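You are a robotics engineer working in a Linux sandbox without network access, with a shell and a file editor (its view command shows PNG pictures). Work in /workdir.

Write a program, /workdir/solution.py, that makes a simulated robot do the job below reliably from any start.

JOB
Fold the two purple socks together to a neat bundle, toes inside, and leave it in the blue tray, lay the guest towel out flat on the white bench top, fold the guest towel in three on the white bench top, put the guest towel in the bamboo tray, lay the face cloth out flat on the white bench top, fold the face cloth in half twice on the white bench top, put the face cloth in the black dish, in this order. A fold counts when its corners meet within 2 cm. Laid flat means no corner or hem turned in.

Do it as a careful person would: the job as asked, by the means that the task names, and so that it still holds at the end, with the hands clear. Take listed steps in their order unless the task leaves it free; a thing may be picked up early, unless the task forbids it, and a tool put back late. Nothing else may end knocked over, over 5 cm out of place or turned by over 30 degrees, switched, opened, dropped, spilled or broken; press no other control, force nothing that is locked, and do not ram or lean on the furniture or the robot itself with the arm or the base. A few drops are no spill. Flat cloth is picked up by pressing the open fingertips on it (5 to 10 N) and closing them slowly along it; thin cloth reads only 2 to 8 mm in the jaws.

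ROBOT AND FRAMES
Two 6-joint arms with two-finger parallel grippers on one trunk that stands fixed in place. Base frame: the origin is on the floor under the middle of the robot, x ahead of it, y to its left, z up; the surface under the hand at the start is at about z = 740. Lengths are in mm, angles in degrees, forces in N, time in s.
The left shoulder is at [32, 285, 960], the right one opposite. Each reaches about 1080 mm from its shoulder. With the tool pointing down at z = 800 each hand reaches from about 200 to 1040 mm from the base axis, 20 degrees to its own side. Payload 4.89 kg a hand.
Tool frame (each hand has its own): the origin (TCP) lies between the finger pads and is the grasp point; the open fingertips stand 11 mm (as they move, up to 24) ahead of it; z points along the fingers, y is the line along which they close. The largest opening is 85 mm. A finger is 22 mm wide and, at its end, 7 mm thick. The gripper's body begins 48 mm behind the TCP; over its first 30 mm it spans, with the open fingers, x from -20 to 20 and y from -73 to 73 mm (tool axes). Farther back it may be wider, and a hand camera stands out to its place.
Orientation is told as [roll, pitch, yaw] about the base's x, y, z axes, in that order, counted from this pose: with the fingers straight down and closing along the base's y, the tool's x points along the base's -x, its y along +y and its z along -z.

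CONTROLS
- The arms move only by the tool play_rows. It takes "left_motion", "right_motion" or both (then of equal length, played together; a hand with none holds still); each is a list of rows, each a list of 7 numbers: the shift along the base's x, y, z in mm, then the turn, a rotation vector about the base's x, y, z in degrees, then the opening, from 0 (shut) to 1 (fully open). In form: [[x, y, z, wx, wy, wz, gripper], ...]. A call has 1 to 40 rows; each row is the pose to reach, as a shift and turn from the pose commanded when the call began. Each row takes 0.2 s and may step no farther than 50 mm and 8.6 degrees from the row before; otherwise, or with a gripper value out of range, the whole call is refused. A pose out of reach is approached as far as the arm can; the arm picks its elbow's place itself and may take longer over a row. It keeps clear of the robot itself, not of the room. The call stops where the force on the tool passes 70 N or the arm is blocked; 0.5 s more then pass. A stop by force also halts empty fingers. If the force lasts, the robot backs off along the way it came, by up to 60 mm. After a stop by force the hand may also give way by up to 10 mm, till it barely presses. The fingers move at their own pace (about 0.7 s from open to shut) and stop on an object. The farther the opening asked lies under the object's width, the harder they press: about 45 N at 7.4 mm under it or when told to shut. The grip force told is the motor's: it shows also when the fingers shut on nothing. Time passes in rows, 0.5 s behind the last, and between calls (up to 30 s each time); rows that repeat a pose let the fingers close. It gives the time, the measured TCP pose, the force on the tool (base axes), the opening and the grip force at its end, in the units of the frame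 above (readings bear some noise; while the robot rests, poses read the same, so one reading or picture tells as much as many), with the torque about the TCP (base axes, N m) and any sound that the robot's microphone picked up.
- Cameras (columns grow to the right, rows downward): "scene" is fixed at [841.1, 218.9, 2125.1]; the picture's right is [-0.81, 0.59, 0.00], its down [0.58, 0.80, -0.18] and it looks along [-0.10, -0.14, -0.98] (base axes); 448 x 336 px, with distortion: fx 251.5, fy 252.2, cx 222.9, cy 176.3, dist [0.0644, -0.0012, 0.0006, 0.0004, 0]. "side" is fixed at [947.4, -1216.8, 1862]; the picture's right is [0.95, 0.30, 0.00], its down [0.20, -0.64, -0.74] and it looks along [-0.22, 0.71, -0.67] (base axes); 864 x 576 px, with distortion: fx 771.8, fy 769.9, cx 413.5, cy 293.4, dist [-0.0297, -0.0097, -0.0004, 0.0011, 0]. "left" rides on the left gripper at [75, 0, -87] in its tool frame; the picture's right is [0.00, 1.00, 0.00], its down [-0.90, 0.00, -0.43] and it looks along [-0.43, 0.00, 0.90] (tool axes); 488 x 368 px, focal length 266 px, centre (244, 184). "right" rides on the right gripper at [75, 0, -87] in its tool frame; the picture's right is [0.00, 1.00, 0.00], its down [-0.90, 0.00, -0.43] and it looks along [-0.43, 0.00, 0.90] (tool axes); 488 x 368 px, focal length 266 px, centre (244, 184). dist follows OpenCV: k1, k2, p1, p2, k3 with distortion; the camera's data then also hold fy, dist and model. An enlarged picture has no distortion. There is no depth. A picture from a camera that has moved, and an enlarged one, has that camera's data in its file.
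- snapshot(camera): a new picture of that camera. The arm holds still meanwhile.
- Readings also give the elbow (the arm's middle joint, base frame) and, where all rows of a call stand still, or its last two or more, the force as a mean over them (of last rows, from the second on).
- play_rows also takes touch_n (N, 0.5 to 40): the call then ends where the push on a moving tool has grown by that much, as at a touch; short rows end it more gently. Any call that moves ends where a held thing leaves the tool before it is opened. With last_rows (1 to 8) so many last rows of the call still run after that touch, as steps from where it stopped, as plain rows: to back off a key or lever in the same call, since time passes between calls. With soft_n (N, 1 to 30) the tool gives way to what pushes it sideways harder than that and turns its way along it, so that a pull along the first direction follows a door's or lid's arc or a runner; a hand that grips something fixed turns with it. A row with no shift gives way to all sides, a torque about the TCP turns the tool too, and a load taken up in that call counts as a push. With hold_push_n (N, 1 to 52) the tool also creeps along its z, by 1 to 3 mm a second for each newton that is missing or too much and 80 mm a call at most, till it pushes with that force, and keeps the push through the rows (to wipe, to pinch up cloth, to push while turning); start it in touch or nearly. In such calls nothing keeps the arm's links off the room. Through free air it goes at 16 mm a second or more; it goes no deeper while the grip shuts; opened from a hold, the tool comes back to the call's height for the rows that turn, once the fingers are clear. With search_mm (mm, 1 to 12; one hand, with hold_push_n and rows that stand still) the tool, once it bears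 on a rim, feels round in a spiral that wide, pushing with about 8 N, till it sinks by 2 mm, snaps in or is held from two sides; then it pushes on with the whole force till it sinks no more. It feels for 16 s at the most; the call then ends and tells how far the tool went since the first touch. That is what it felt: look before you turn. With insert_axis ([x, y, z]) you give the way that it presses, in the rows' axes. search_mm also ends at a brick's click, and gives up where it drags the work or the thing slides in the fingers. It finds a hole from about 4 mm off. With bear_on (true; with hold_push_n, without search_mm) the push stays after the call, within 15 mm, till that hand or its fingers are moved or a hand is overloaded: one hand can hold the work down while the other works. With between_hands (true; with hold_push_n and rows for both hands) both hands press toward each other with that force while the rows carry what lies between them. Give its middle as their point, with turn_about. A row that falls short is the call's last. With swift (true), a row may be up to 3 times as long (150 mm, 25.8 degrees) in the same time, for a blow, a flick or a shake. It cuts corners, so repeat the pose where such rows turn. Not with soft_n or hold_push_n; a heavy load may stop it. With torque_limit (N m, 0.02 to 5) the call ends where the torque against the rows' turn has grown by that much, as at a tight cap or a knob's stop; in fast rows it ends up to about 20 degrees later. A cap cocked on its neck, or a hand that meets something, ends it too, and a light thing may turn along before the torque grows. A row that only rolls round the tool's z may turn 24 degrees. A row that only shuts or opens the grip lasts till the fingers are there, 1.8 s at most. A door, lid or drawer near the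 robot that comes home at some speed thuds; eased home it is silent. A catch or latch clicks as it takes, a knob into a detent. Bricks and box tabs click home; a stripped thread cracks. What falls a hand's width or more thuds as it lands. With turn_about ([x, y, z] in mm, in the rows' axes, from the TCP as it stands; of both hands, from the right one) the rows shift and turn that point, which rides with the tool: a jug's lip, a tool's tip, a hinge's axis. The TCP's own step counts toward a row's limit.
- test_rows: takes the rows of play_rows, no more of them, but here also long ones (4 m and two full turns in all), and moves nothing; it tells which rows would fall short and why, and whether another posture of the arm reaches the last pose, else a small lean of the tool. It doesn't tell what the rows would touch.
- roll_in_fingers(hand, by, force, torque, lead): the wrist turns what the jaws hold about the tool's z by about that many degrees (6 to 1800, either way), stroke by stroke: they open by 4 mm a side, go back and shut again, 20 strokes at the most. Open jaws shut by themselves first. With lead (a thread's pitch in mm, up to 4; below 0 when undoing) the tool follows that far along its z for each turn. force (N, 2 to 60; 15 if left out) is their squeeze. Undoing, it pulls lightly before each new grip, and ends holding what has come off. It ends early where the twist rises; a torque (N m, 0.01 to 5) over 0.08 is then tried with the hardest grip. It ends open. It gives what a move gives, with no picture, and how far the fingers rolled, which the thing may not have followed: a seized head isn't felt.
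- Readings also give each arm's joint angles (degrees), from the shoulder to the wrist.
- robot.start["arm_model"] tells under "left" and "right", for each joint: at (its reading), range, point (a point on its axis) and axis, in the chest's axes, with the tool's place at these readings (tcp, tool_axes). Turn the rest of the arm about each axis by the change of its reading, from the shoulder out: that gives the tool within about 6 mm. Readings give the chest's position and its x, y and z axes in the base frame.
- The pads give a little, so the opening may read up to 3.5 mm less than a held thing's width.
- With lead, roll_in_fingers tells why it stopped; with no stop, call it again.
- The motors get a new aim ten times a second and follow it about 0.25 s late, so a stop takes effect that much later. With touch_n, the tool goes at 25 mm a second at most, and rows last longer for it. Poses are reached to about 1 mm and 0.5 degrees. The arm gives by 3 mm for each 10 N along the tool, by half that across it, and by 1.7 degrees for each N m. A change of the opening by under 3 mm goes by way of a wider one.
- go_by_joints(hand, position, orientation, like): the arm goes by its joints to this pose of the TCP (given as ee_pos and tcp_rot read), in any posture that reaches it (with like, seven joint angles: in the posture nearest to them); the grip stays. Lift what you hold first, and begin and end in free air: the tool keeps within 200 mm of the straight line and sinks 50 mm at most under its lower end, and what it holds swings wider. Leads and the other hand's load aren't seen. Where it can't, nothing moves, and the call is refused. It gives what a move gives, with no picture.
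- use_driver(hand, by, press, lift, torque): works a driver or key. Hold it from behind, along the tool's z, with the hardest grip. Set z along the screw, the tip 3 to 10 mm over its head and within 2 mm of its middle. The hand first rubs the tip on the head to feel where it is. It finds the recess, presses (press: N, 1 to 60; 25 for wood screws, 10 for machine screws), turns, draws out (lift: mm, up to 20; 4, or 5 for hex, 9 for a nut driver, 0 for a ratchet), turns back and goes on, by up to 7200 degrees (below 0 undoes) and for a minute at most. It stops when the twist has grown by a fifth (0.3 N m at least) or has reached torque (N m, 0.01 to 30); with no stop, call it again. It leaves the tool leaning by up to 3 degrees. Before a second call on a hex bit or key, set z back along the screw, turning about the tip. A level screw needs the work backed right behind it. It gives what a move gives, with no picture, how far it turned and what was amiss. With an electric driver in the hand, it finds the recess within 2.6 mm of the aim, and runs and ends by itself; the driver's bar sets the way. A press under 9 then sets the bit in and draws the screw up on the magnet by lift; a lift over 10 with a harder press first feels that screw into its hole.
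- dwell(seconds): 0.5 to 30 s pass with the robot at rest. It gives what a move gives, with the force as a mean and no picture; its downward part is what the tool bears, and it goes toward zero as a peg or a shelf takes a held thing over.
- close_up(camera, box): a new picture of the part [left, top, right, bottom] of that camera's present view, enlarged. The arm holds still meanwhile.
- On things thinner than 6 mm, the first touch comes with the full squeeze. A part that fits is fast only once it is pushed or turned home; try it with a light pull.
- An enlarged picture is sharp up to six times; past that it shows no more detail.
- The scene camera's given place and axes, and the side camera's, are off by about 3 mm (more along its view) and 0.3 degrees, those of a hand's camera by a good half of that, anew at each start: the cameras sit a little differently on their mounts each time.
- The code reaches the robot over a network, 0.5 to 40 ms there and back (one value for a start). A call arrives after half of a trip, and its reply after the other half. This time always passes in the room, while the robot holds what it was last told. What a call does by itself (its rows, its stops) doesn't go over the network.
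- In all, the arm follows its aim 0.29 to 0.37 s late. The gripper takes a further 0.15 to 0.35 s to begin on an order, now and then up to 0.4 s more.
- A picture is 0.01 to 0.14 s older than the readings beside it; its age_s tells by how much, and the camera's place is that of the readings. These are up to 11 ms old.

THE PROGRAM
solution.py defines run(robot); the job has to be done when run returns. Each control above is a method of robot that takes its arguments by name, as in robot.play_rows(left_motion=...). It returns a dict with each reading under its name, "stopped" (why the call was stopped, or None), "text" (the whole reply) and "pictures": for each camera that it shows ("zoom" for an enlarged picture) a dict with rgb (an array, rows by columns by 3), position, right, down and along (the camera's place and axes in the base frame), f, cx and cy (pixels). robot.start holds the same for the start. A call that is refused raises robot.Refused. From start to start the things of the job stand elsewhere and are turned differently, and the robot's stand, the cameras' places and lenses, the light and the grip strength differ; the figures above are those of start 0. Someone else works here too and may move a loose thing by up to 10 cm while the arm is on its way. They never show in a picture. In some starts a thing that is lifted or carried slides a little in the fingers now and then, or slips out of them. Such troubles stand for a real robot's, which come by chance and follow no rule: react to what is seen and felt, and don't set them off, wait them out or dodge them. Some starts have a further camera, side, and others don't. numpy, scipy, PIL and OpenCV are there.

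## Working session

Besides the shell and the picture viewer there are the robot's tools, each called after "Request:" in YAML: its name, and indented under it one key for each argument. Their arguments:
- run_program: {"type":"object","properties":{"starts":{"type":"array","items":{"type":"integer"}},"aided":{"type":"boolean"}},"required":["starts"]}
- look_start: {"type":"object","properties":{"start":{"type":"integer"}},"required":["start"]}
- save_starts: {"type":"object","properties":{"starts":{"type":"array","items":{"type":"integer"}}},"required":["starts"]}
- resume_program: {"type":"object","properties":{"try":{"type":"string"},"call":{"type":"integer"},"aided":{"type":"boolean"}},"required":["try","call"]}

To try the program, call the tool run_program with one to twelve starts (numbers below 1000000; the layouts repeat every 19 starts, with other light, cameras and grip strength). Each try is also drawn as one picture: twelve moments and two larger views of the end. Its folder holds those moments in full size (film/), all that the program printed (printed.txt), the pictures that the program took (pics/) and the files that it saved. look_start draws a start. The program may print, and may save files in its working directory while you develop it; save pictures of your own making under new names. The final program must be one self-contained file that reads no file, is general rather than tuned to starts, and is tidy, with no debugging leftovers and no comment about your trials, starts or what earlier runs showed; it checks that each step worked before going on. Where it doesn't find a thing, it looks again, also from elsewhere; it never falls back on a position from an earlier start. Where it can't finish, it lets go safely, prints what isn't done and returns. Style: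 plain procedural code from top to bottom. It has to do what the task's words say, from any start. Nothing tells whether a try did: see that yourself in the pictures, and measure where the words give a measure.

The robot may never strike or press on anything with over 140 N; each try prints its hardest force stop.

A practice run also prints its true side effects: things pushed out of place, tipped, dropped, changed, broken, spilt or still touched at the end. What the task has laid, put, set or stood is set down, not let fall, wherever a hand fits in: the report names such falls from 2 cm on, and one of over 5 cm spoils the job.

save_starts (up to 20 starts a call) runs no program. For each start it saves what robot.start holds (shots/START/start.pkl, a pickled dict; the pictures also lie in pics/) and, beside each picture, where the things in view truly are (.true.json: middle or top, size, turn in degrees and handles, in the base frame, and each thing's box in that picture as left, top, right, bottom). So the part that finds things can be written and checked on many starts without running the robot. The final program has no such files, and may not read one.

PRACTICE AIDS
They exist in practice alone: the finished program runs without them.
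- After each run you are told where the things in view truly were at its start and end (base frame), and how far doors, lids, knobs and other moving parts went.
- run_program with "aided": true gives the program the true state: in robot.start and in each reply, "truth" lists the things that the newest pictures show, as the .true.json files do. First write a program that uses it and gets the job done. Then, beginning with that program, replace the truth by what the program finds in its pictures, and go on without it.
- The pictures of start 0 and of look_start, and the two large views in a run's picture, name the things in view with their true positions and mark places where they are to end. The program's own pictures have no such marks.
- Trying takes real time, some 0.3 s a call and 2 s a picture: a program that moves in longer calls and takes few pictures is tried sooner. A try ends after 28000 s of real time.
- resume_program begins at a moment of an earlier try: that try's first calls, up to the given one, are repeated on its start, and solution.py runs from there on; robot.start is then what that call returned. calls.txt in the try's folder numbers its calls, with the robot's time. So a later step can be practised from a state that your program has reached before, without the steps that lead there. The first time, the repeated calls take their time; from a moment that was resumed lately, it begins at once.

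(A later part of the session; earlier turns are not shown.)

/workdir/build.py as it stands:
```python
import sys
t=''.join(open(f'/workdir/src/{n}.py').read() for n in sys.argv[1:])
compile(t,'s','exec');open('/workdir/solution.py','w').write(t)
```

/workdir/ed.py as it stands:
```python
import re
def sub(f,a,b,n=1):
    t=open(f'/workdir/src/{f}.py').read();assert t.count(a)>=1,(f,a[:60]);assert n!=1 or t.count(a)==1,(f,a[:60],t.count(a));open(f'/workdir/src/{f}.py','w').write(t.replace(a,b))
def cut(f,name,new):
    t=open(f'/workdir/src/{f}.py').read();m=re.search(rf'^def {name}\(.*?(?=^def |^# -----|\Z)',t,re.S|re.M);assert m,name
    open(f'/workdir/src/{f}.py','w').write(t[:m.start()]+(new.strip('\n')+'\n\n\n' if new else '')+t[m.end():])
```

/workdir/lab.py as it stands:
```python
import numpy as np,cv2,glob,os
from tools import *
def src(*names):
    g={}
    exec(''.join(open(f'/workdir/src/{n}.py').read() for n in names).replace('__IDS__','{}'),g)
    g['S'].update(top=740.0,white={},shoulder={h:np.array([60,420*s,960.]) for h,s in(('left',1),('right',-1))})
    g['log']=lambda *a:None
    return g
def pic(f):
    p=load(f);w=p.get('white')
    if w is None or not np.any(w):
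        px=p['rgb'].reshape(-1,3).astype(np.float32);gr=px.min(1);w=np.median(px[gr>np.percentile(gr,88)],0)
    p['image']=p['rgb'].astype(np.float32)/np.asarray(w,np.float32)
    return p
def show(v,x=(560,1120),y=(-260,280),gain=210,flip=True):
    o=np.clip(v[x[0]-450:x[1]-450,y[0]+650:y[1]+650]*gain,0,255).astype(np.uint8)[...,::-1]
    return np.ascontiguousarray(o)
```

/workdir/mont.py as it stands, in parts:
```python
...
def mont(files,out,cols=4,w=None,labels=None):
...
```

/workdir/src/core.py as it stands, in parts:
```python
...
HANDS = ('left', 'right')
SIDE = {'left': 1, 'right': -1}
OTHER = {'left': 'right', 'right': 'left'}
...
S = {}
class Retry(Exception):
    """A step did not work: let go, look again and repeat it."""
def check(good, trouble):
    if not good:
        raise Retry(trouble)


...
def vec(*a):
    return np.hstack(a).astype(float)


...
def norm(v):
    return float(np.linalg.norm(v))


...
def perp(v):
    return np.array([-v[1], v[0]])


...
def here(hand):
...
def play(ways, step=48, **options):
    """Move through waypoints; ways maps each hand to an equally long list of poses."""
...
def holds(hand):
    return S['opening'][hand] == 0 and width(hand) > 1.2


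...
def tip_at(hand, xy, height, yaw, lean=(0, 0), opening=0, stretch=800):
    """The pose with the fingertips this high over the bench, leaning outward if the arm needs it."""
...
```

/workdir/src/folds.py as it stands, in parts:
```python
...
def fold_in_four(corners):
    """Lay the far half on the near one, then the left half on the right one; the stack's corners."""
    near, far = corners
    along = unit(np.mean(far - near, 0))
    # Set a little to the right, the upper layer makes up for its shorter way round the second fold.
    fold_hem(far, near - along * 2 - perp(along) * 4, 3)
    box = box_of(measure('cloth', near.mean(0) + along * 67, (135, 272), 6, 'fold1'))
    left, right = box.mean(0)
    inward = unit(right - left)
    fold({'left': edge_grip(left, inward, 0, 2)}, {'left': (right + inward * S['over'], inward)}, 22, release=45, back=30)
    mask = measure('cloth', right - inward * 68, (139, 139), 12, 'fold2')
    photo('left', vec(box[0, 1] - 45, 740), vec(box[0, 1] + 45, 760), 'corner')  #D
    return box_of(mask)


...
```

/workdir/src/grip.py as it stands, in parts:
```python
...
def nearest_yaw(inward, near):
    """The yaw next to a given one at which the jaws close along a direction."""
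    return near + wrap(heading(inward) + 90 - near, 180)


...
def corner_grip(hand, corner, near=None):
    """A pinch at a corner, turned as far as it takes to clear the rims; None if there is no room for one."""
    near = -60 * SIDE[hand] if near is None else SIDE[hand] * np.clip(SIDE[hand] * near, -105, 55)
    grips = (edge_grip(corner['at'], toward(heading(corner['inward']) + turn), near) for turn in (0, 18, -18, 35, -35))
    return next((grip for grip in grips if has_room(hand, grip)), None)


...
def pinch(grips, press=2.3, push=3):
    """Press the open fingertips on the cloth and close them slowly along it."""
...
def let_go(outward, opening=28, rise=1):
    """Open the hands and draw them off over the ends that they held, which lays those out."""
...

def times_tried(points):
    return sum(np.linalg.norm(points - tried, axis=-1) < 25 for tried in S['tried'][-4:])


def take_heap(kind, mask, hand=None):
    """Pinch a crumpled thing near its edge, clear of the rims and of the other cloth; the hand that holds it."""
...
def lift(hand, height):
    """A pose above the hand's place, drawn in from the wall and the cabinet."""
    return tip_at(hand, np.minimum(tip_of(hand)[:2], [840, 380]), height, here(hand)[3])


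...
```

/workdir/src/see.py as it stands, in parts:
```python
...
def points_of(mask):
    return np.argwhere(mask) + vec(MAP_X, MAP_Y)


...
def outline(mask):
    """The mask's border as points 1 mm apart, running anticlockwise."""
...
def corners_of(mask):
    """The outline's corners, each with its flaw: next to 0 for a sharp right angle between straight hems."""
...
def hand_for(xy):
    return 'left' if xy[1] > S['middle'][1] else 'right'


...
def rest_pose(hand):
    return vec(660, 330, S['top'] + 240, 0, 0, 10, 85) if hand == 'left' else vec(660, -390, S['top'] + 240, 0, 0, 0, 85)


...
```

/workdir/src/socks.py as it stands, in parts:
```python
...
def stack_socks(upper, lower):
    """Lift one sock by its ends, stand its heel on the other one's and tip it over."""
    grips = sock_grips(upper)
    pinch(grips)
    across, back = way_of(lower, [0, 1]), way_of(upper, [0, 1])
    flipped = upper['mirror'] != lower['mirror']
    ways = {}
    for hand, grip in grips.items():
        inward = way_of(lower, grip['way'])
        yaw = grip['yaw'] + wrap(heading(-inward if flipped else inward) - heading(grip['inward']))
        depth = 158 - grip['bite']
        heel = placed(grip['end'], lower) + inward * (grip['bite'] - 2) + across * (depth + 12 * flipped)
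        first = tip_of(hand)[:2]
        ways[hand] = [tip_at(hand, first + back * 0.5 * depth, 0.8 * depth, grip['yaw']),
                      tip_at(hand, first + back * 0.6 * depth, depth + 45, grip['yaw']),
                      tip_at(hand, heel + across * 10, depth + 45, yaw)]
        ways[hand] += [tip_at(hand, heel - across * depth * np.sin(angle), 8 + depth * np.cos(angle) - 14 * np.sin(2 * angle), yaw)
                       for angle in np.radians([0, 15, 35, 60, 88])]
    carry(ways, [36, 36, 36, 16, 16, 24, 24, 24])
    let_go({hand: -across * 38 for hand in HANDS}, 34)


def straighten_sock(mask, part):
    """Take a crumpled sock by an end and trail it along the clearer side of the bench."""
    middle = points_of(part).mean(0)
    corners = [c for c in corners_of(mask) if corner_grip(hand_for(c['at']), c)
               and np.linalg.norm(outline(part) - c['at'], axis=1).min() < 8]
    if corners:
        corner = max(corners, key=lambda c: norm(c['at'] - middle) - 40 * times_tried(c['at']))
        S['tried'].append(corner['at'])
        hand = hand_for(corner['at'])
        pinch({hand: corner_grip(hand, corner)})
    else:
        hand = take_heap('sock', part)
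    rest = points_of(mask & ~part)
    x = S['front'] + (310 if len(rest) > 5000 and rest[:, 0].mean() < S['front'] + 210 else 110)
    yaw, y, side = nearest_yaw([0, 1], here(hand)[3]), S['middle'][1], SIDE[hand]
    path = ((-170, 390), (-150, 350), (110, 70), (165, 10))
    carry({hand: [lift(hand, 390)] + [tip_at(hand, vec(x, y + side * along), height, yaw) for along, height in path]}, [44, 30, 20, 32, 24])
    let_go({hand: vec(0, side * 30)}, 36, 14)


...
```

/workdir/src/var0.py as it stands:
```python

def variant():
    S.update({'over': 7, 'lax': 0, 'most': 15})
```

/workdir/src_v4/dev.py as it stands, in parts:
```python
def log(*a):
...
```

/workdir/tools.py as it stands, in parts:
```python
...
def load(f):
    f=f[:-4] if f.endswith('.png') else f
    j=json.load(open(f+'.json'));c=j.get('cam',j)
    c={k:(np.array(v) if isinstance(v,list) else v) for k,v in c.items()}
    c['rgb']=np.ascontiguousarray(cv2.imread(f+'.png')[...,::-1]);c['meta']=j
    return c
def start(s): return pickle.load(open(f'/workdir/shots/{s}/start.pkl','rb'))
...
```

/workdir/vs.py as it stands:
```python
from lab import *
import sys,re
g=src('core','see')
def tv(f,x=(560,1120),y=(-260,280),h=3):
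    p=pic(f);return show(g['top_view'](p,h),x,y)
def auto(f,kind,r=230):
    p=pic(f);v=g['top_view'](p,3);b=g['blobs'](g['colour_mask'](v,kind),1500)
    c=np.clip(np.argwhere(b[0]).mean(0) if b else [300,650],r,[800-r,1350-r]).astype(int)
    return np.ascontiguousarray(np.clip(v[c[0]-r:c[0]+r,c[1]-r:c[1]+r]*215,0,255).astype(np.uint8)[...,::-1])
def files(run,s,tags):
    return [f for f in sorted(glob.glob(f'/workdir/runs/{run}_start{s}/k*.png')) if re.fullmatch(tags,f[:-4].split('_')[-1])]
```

View /workdir/v/a.png

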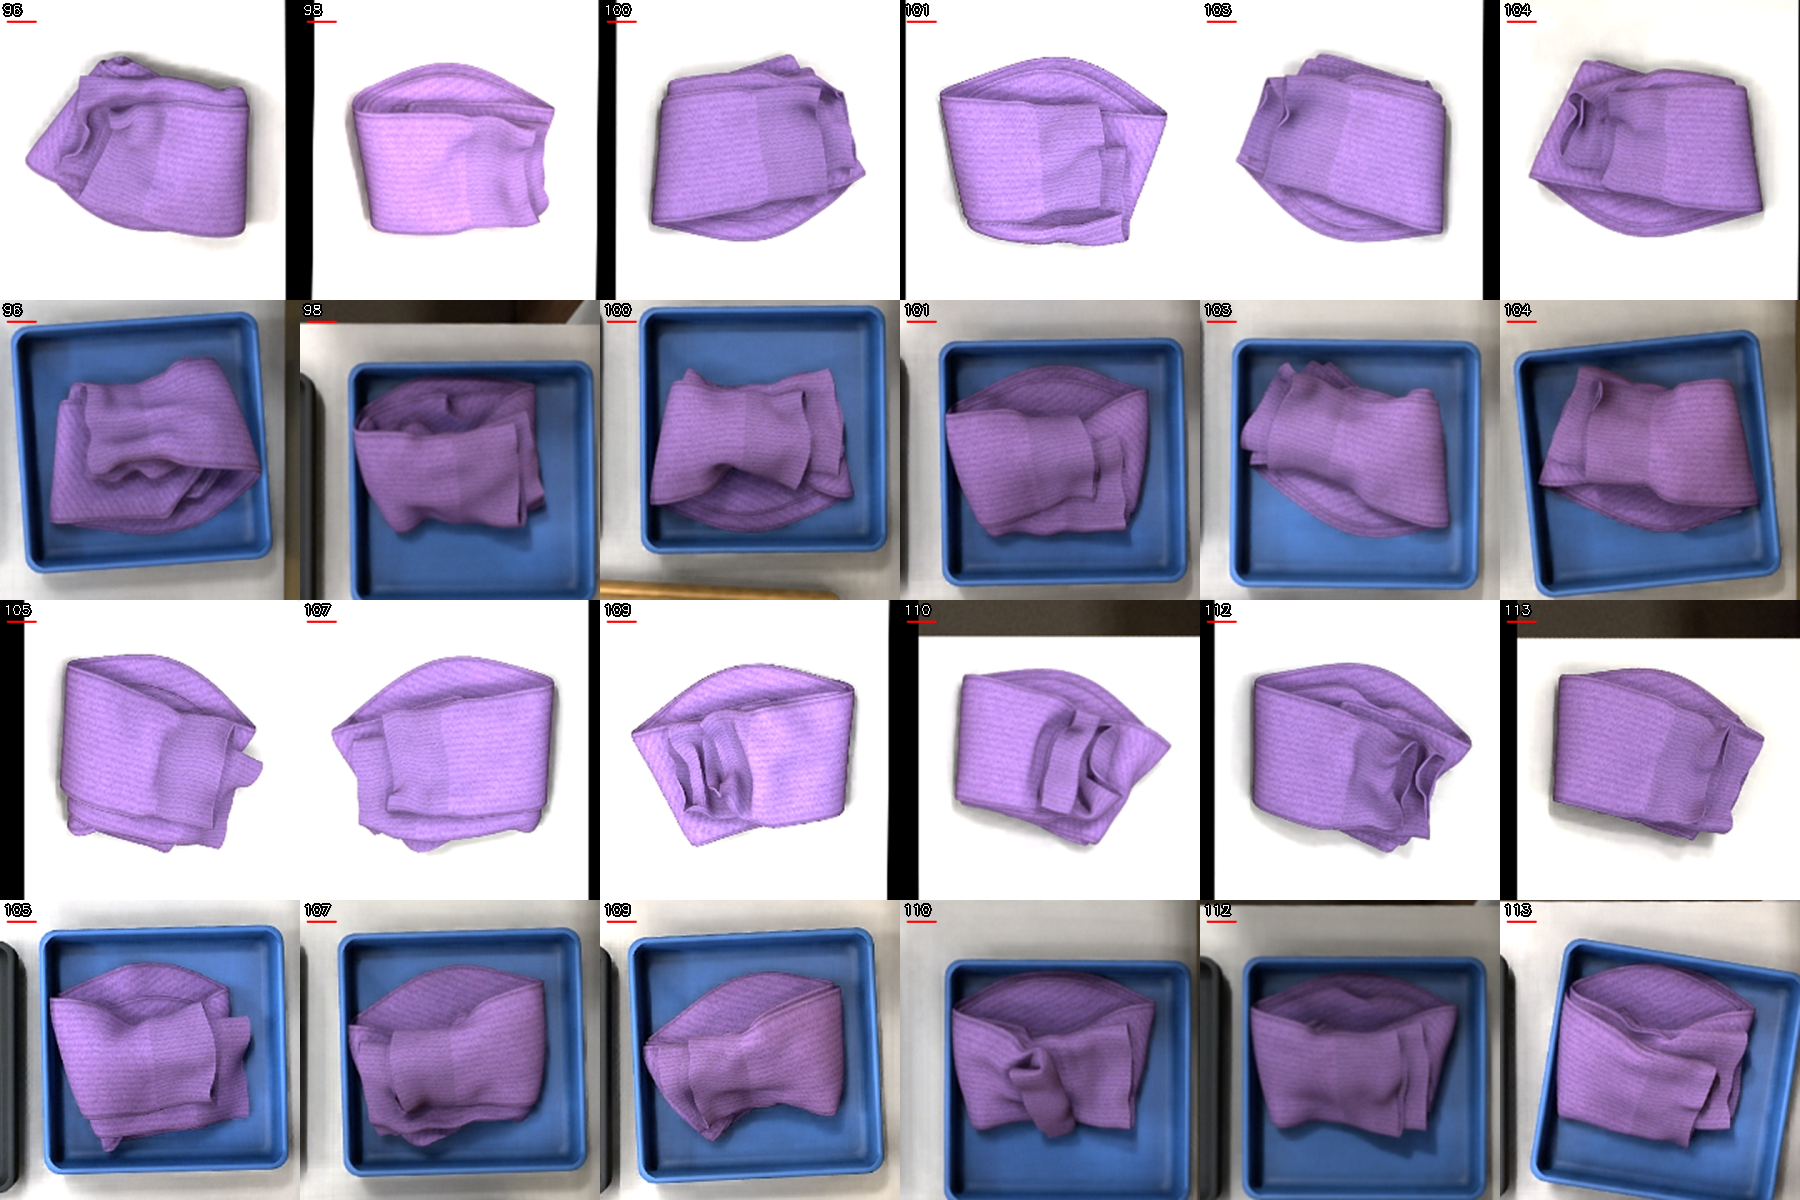

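View /workdir/v/b.png

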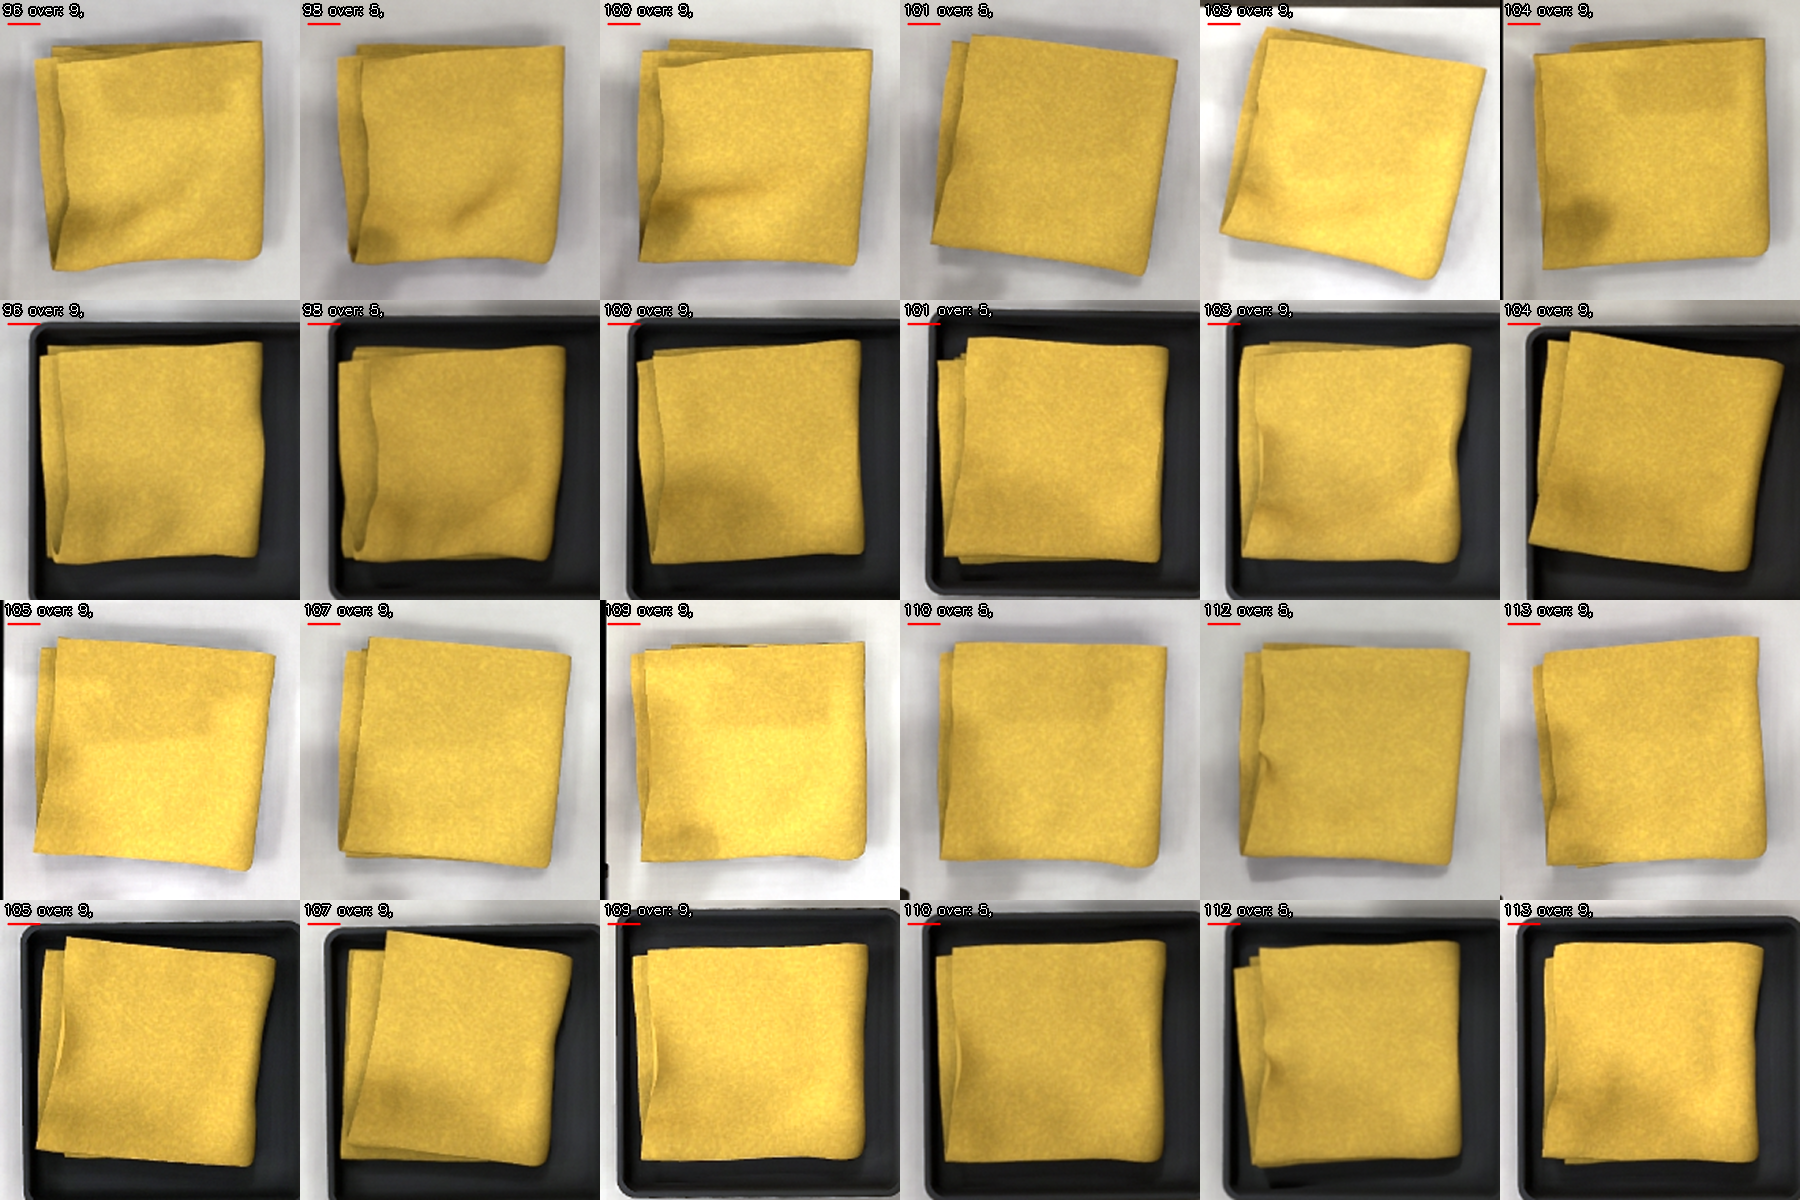

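```bash
cd /workdir; cat > m1.py <<'E'
from vs import *; from mont import mont
import json
ss='96 98 100 101 103 104 105 107 109 110 112 113'.split()
j=json.load(open(files('012',107,'tray')[-1][:-4]+'.json'));print([t for t in j['truth'] if 'face' in t['name']])
ims=[];lab=[]
for s in ss:
    f=files('012',s,'fold1')[-1];p=pic(f);v=g['top_view'](p,5);b=g['blobs'](g['colour_mask'](v,'cloth'),1500)[0];box=g['box_of'](b)
    row=[]
    for c in (box[0,1],box[0,0]):
        r,k=(c-[450,-650]).astype(int);row.append(cv2.resize(np.clip(v[r-15:r+55,k-30:k+30]*255,0,255).astype(np.uint8)[...,::-1],None,fx=4,fy=4,interpolation=cv2.INTER_CUBIC))
    im=np.hstack(row);cv2.line(im,(200,20),(280,20),(0,0,255),2);ims.append(im);lab.append(s)
mont(ims,'v/a.png',4,480,lab)
E
python m1.py; for s in 101 104 107 112 96 109; do grep -A9 "BOX fold2" runs/012_start$s/log.txt | grep -E "touch|PINCH|in tray|share 1|share 9" | cut -c1-130; done
```

```text
[{'name': 'face cloth', 'centre': [699.0, 313.0, 757.0], 'corners': [[765.0, 242.0, 753.0], [768.0, 371.0, 754.0], [641.0, 388.0, 758.0], [632.0, 247.0, 748.0]], 'top_z': 784.0}]
412s/1924: touch left [687.2, -34.4, 745.8] 3.1 felt 6.8 lean [-1.2, -9.0]
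415s/1933: PINCH left f 12.1 w 8.3 35.1
420s/1949: in tray [709.7, 375.5, 758.5] [-0.1, -0.9, 3.7]
425s/1958: share 100.0 100.0 [[-74.5, -1.5], [71.8, -3.7]] {middle: [708.0, 317.0], turn: -0.8, mirror: 1, share: 1.0}
344s/1572: touch left [711.2, -38.1, 746.4] 2.1 felt 7.0 lean [0.4, -8.9]
347s/1581: PINCH left f 5.9 w 9.8 37.7
351s/1598: in tray [709.0, 376.0, 761.5] [0.7, -0.6, 2.8]
356s/1607: share 100.0 99.8 [[-78.3, 6.0], [61.5, -15.6]] {middle: [707.0, 316.0], turn: 0.0, mirror: 1, share: 1.0}
295s/1471: touch left [697.2, -14.9, 745.9] 2.4 felt 6.6 lean [-0.7, -9.2]
297s/1479: PINCH left f 6.0 w 11.8 19.9
301s/1495: in tray [707.6, 375.8, 760.3] [0.6, -0.1, 2.7]
306s/1506: share 100.0 99.8 [[-83.0, 3.8], [64.4, -4.5]] {middle: [708.0, 315.0], turn: 1.5, mirror: 1, share: 0.9}
273s/1427: touch left [689.3, -8.1, 745.2] 3.5 felt 6.3 lean [-0.6, -9.3]
275s/1435: PINCH left f 10.7 w 8.4 36.6
279s/1454: in tray [709.5, 376.7, 760.8] [-0.5, -1.9, 6.8]
284s/1465: share 100.0 100.0 [[-74.4, -6.5], [67.0, 0.8]] {middle: [708.0, 317.0], turn: 0.0, mirror: 1, share: 1.0}
253s/1327: touch left [710.1, -29.7, 746.3] 2.2 felt 7.0 lean [0.3, -9.1]
256s/1344: PINCH left f 6.9 w 9.7 25.6
261s/1378: in tray [701.5, 372.0, 760.3] [-0.2, -1.0, 3.8]
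266s/1393: share 100.0 100.0 [[-74.9, -4.7], [66.0, -2.0]] {middle: [703.0, 314.0], turn: 0.0, mirror: 1, share: 1.0}
307s/1545: touch left [701.0, -36.3, 746.3] 2.0 felt 6.9 lean [0.3, -8.8]
309s/1556: PINCH left f 6.5 w 12.8 41.3
313s/1575: in tray [708.4, 370.6, 760.9] [-0.3, -0.7, 4.2]
319s/1585: share 100.0 100.0 [[-71.9, -0.5], [67.0, -0.4]] {middle: [708.0, 310.0], turn: 0.0, mirror: 1, share: 1.0}
```

View /workdir/v/a.png

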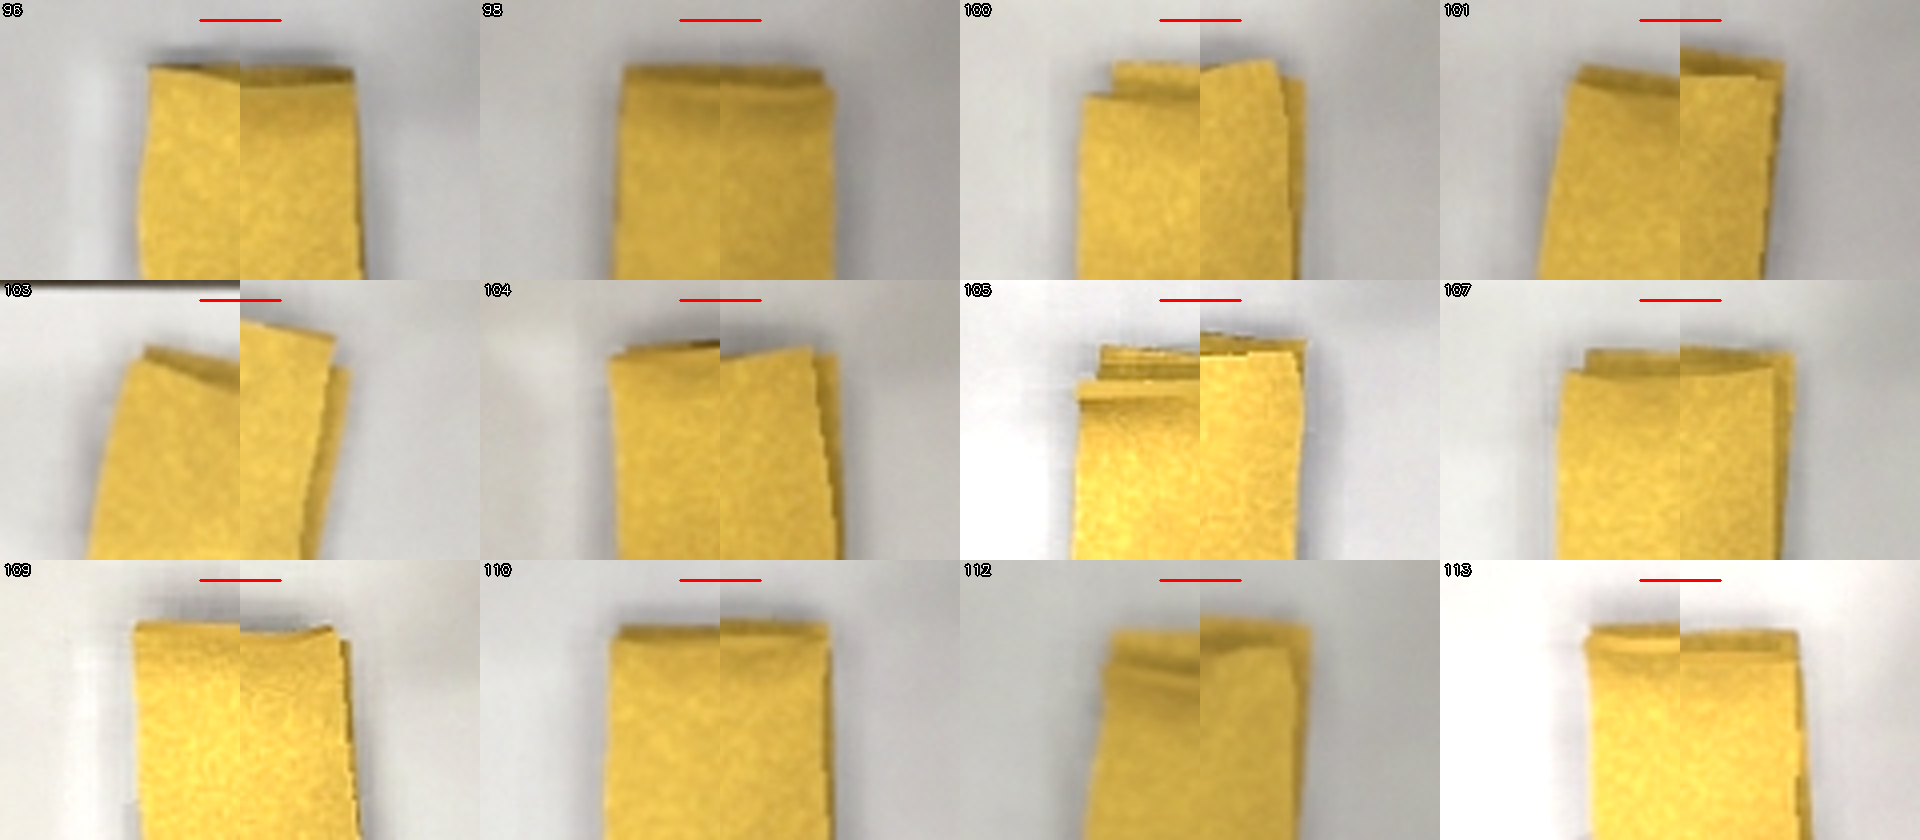

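```bash
cd /workdir; python - <<'E'
from ed import *
cut('socks','straighten_sock','''
def trail_sock(hand, other_x):
    """Let a sock hang from the hand and lay it across the bench, in the lane that the other one leaves free."""
    x, y, side = S['front'] + (300 if other_x < S['front'] + 205 else 110), S['middle'][1], SIDE[hand]
    yaw, lean = nearest_yaw([0, 1], -25 * side), (0, -15 * side)
    path = ((190, 400), (190, 401), (185, 350), (150, 310), (-110, 65), (-155, 10))
    way = [lift(hand, 390)] + [tip_at(hand, vec(x, y + side * along), height, yaw, lean) for along, height in path]
    carry({hand: way, OTHER[hand]: [rest_pose(OTHER[hand])] * len(way)}, [44, 30, 20, 20, 24, 32, 24])
    let_go({hand: vec(0, -side * 30)}, 36, 20)
    S['tried'] += [vec(x, y - side * along) for along in (140, 180)]


def straighten_sock(mask, part):
    """Take a crumpled sock by its farthest end, but not by the one just let go, and trail it."""
    middle, line = points_of(part).mean(0), outline(part)
    corners = [c for c in corners_of(mask) if np.linalg.norm(line - c['at'], axis=1).min() < 8 and corner_grip(hand_for(c['at']), c)]
    if corners:
        corner = max(corners, key=lambda c: norm(c['at'] - middle) - 60 * times_tried(c['at'], 60))
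        S['tried'].append(corner['at'])
        hand = hand_for(corner['at'])
        log('end', hand, corner)  #D
        pinch({hand: corner_grip(hand, corner)})
    else:
        hand = take_heap('sock', part)
    rest = points_of(mask & ~part)
    trail_sock(hand, rest[:, 0].mean() if len(rest) > 5000 else middle[0])
''')
sub('grip',"""def times_tried(points):
    return sum(np.linalg.norm(points - tried, axis=-1) < 25 for""","""def times_tried(points, within=25):
    return sum(np.linalg.norm(points - tried, axis=-1) < within for""")
sub('socks',"""    S['tried'] += [vec(x, y - side * along) for along in (140, 180)]
""","""    S['tried'] = [vec(x, y - side * 165)] * 2
""")
sub('socks',"""    carry(ways, [36, 36, 36, 16, 16, 24, 24, 24])
    let_go({hand: -across * 38 for hand in HANDS}, 34)
""","""    try:
        carry(ways, [36, 36, 36, 16, 16, 24, 24, 24])
    except Retry:
        holding = [hand for hand in HANDS if holds(hand)]
        check(len(holding) == 1, 'the sock slipped or the arms were stopped')
        return trail_sock(holding[0], lower['middle'][0])
    let_go({hand: -across * 38 for hand in HANDS}, 34)
""")
sub('folds',"near - along * 2 - perp(along) * 4","near - along * 6 - perp(along) * 9")
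E
cat > src/var.py <<'E'

def variant():
    global TIME_LIMIT, do_towel, do_cloth, carry
    import traceback
    TIME_LIMIT = 300
    r = np.random.default_rng(int(S['robot'].start['pictures']['left']['rgb'].astype(np.int64).sum()))
    v = {'over': -5, 'lax': 1, 'most': 15, 'drop': r.choice(['left', 'right', 'both', 'stow', 'stow']), 'at': r.choice([1, 2, 3])}
    S.update(v); log(v)
    do_towel = do_cloth = lambda again: None
    plain = carry
    def carry(ways, step=44):
        where = traceback.extract_stack()[-2].name
        if S['drop'] and where == ('stow_socks' if S['drop'] == 'stow' else 'stack_socks'):
            n = S['at'] if S['drop'] != 'stow' else 1
            plain({h: w[:n] for h, w in ways.items()}, 36)
            if S['drop'] == 'stow' and S['at'] > 1:
                plain({'left': [ways['left'][0] + (ways['left'][1] - ways['left'][0]) * (S['at'] - 1) * 0.3]}, 36)
            hands = {'both': HANDS, 'stow': ('left',)}.get(S['drop'], (S['drop'],))
            play({h: [here(h) + vec(0, 0, 0.1 * k, 0, 0, 0, 30) for k in range(4)] for h in hands})
            S['drop'] = None
            log('DROPPED')
            raise Retry('test')
        plain(ways, step)
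E
python build.py core see grip socks flat folds main dev var0; sed -i "s/'over': 7/'over': -5/" src/var0.py; (timeout 550 python d6.py 0 2 > /tmp/d1.txt 2>&1); cut -c1-200 /tmp/d1.txt | grep -vE "^.*BOX|share|HEM"; python build.py core see grip socks flat folds main dev var
```

```text
mode 2
Done.
sim s 677 calls 327
132s/23: STEP the socks bundled in the blue tray None
385s/58: FLAT
440s/66: STEP the guest towel folded in the bamboo tray None
626s/93: FLAT
674s/100: STEP the face cloth folded in the black dish None
```

```bash
cd /workdir; tail -25 solution.py | head -12; ls runs | tail -2
```

```text
    return overview(tag, cam, (p[0] - r, p[1] - r, 740), (p[0] + r, p[1] + r, 740 + r))


def variant():
    global TIME_LIMIT, do_towel, do_cloth, carry
    import traceback
    TIME_LIMIT = 300
    r = np.random.default_rng(int(S['robot'].start['pictures']['left']['rgb'].astype(np.int64).sum()))
    v = {'over': -5, 'lax': 1, 'most': 15, 'drop': r.choice(['left', 'right', 'both', 'stow', 'stow']), 'at': r.choice([1, 2, 3])}
    S.update(v); log(v)
    do_towel = do_cloth = lambda again: None
    plain = carry
012_start96
012_start98
```

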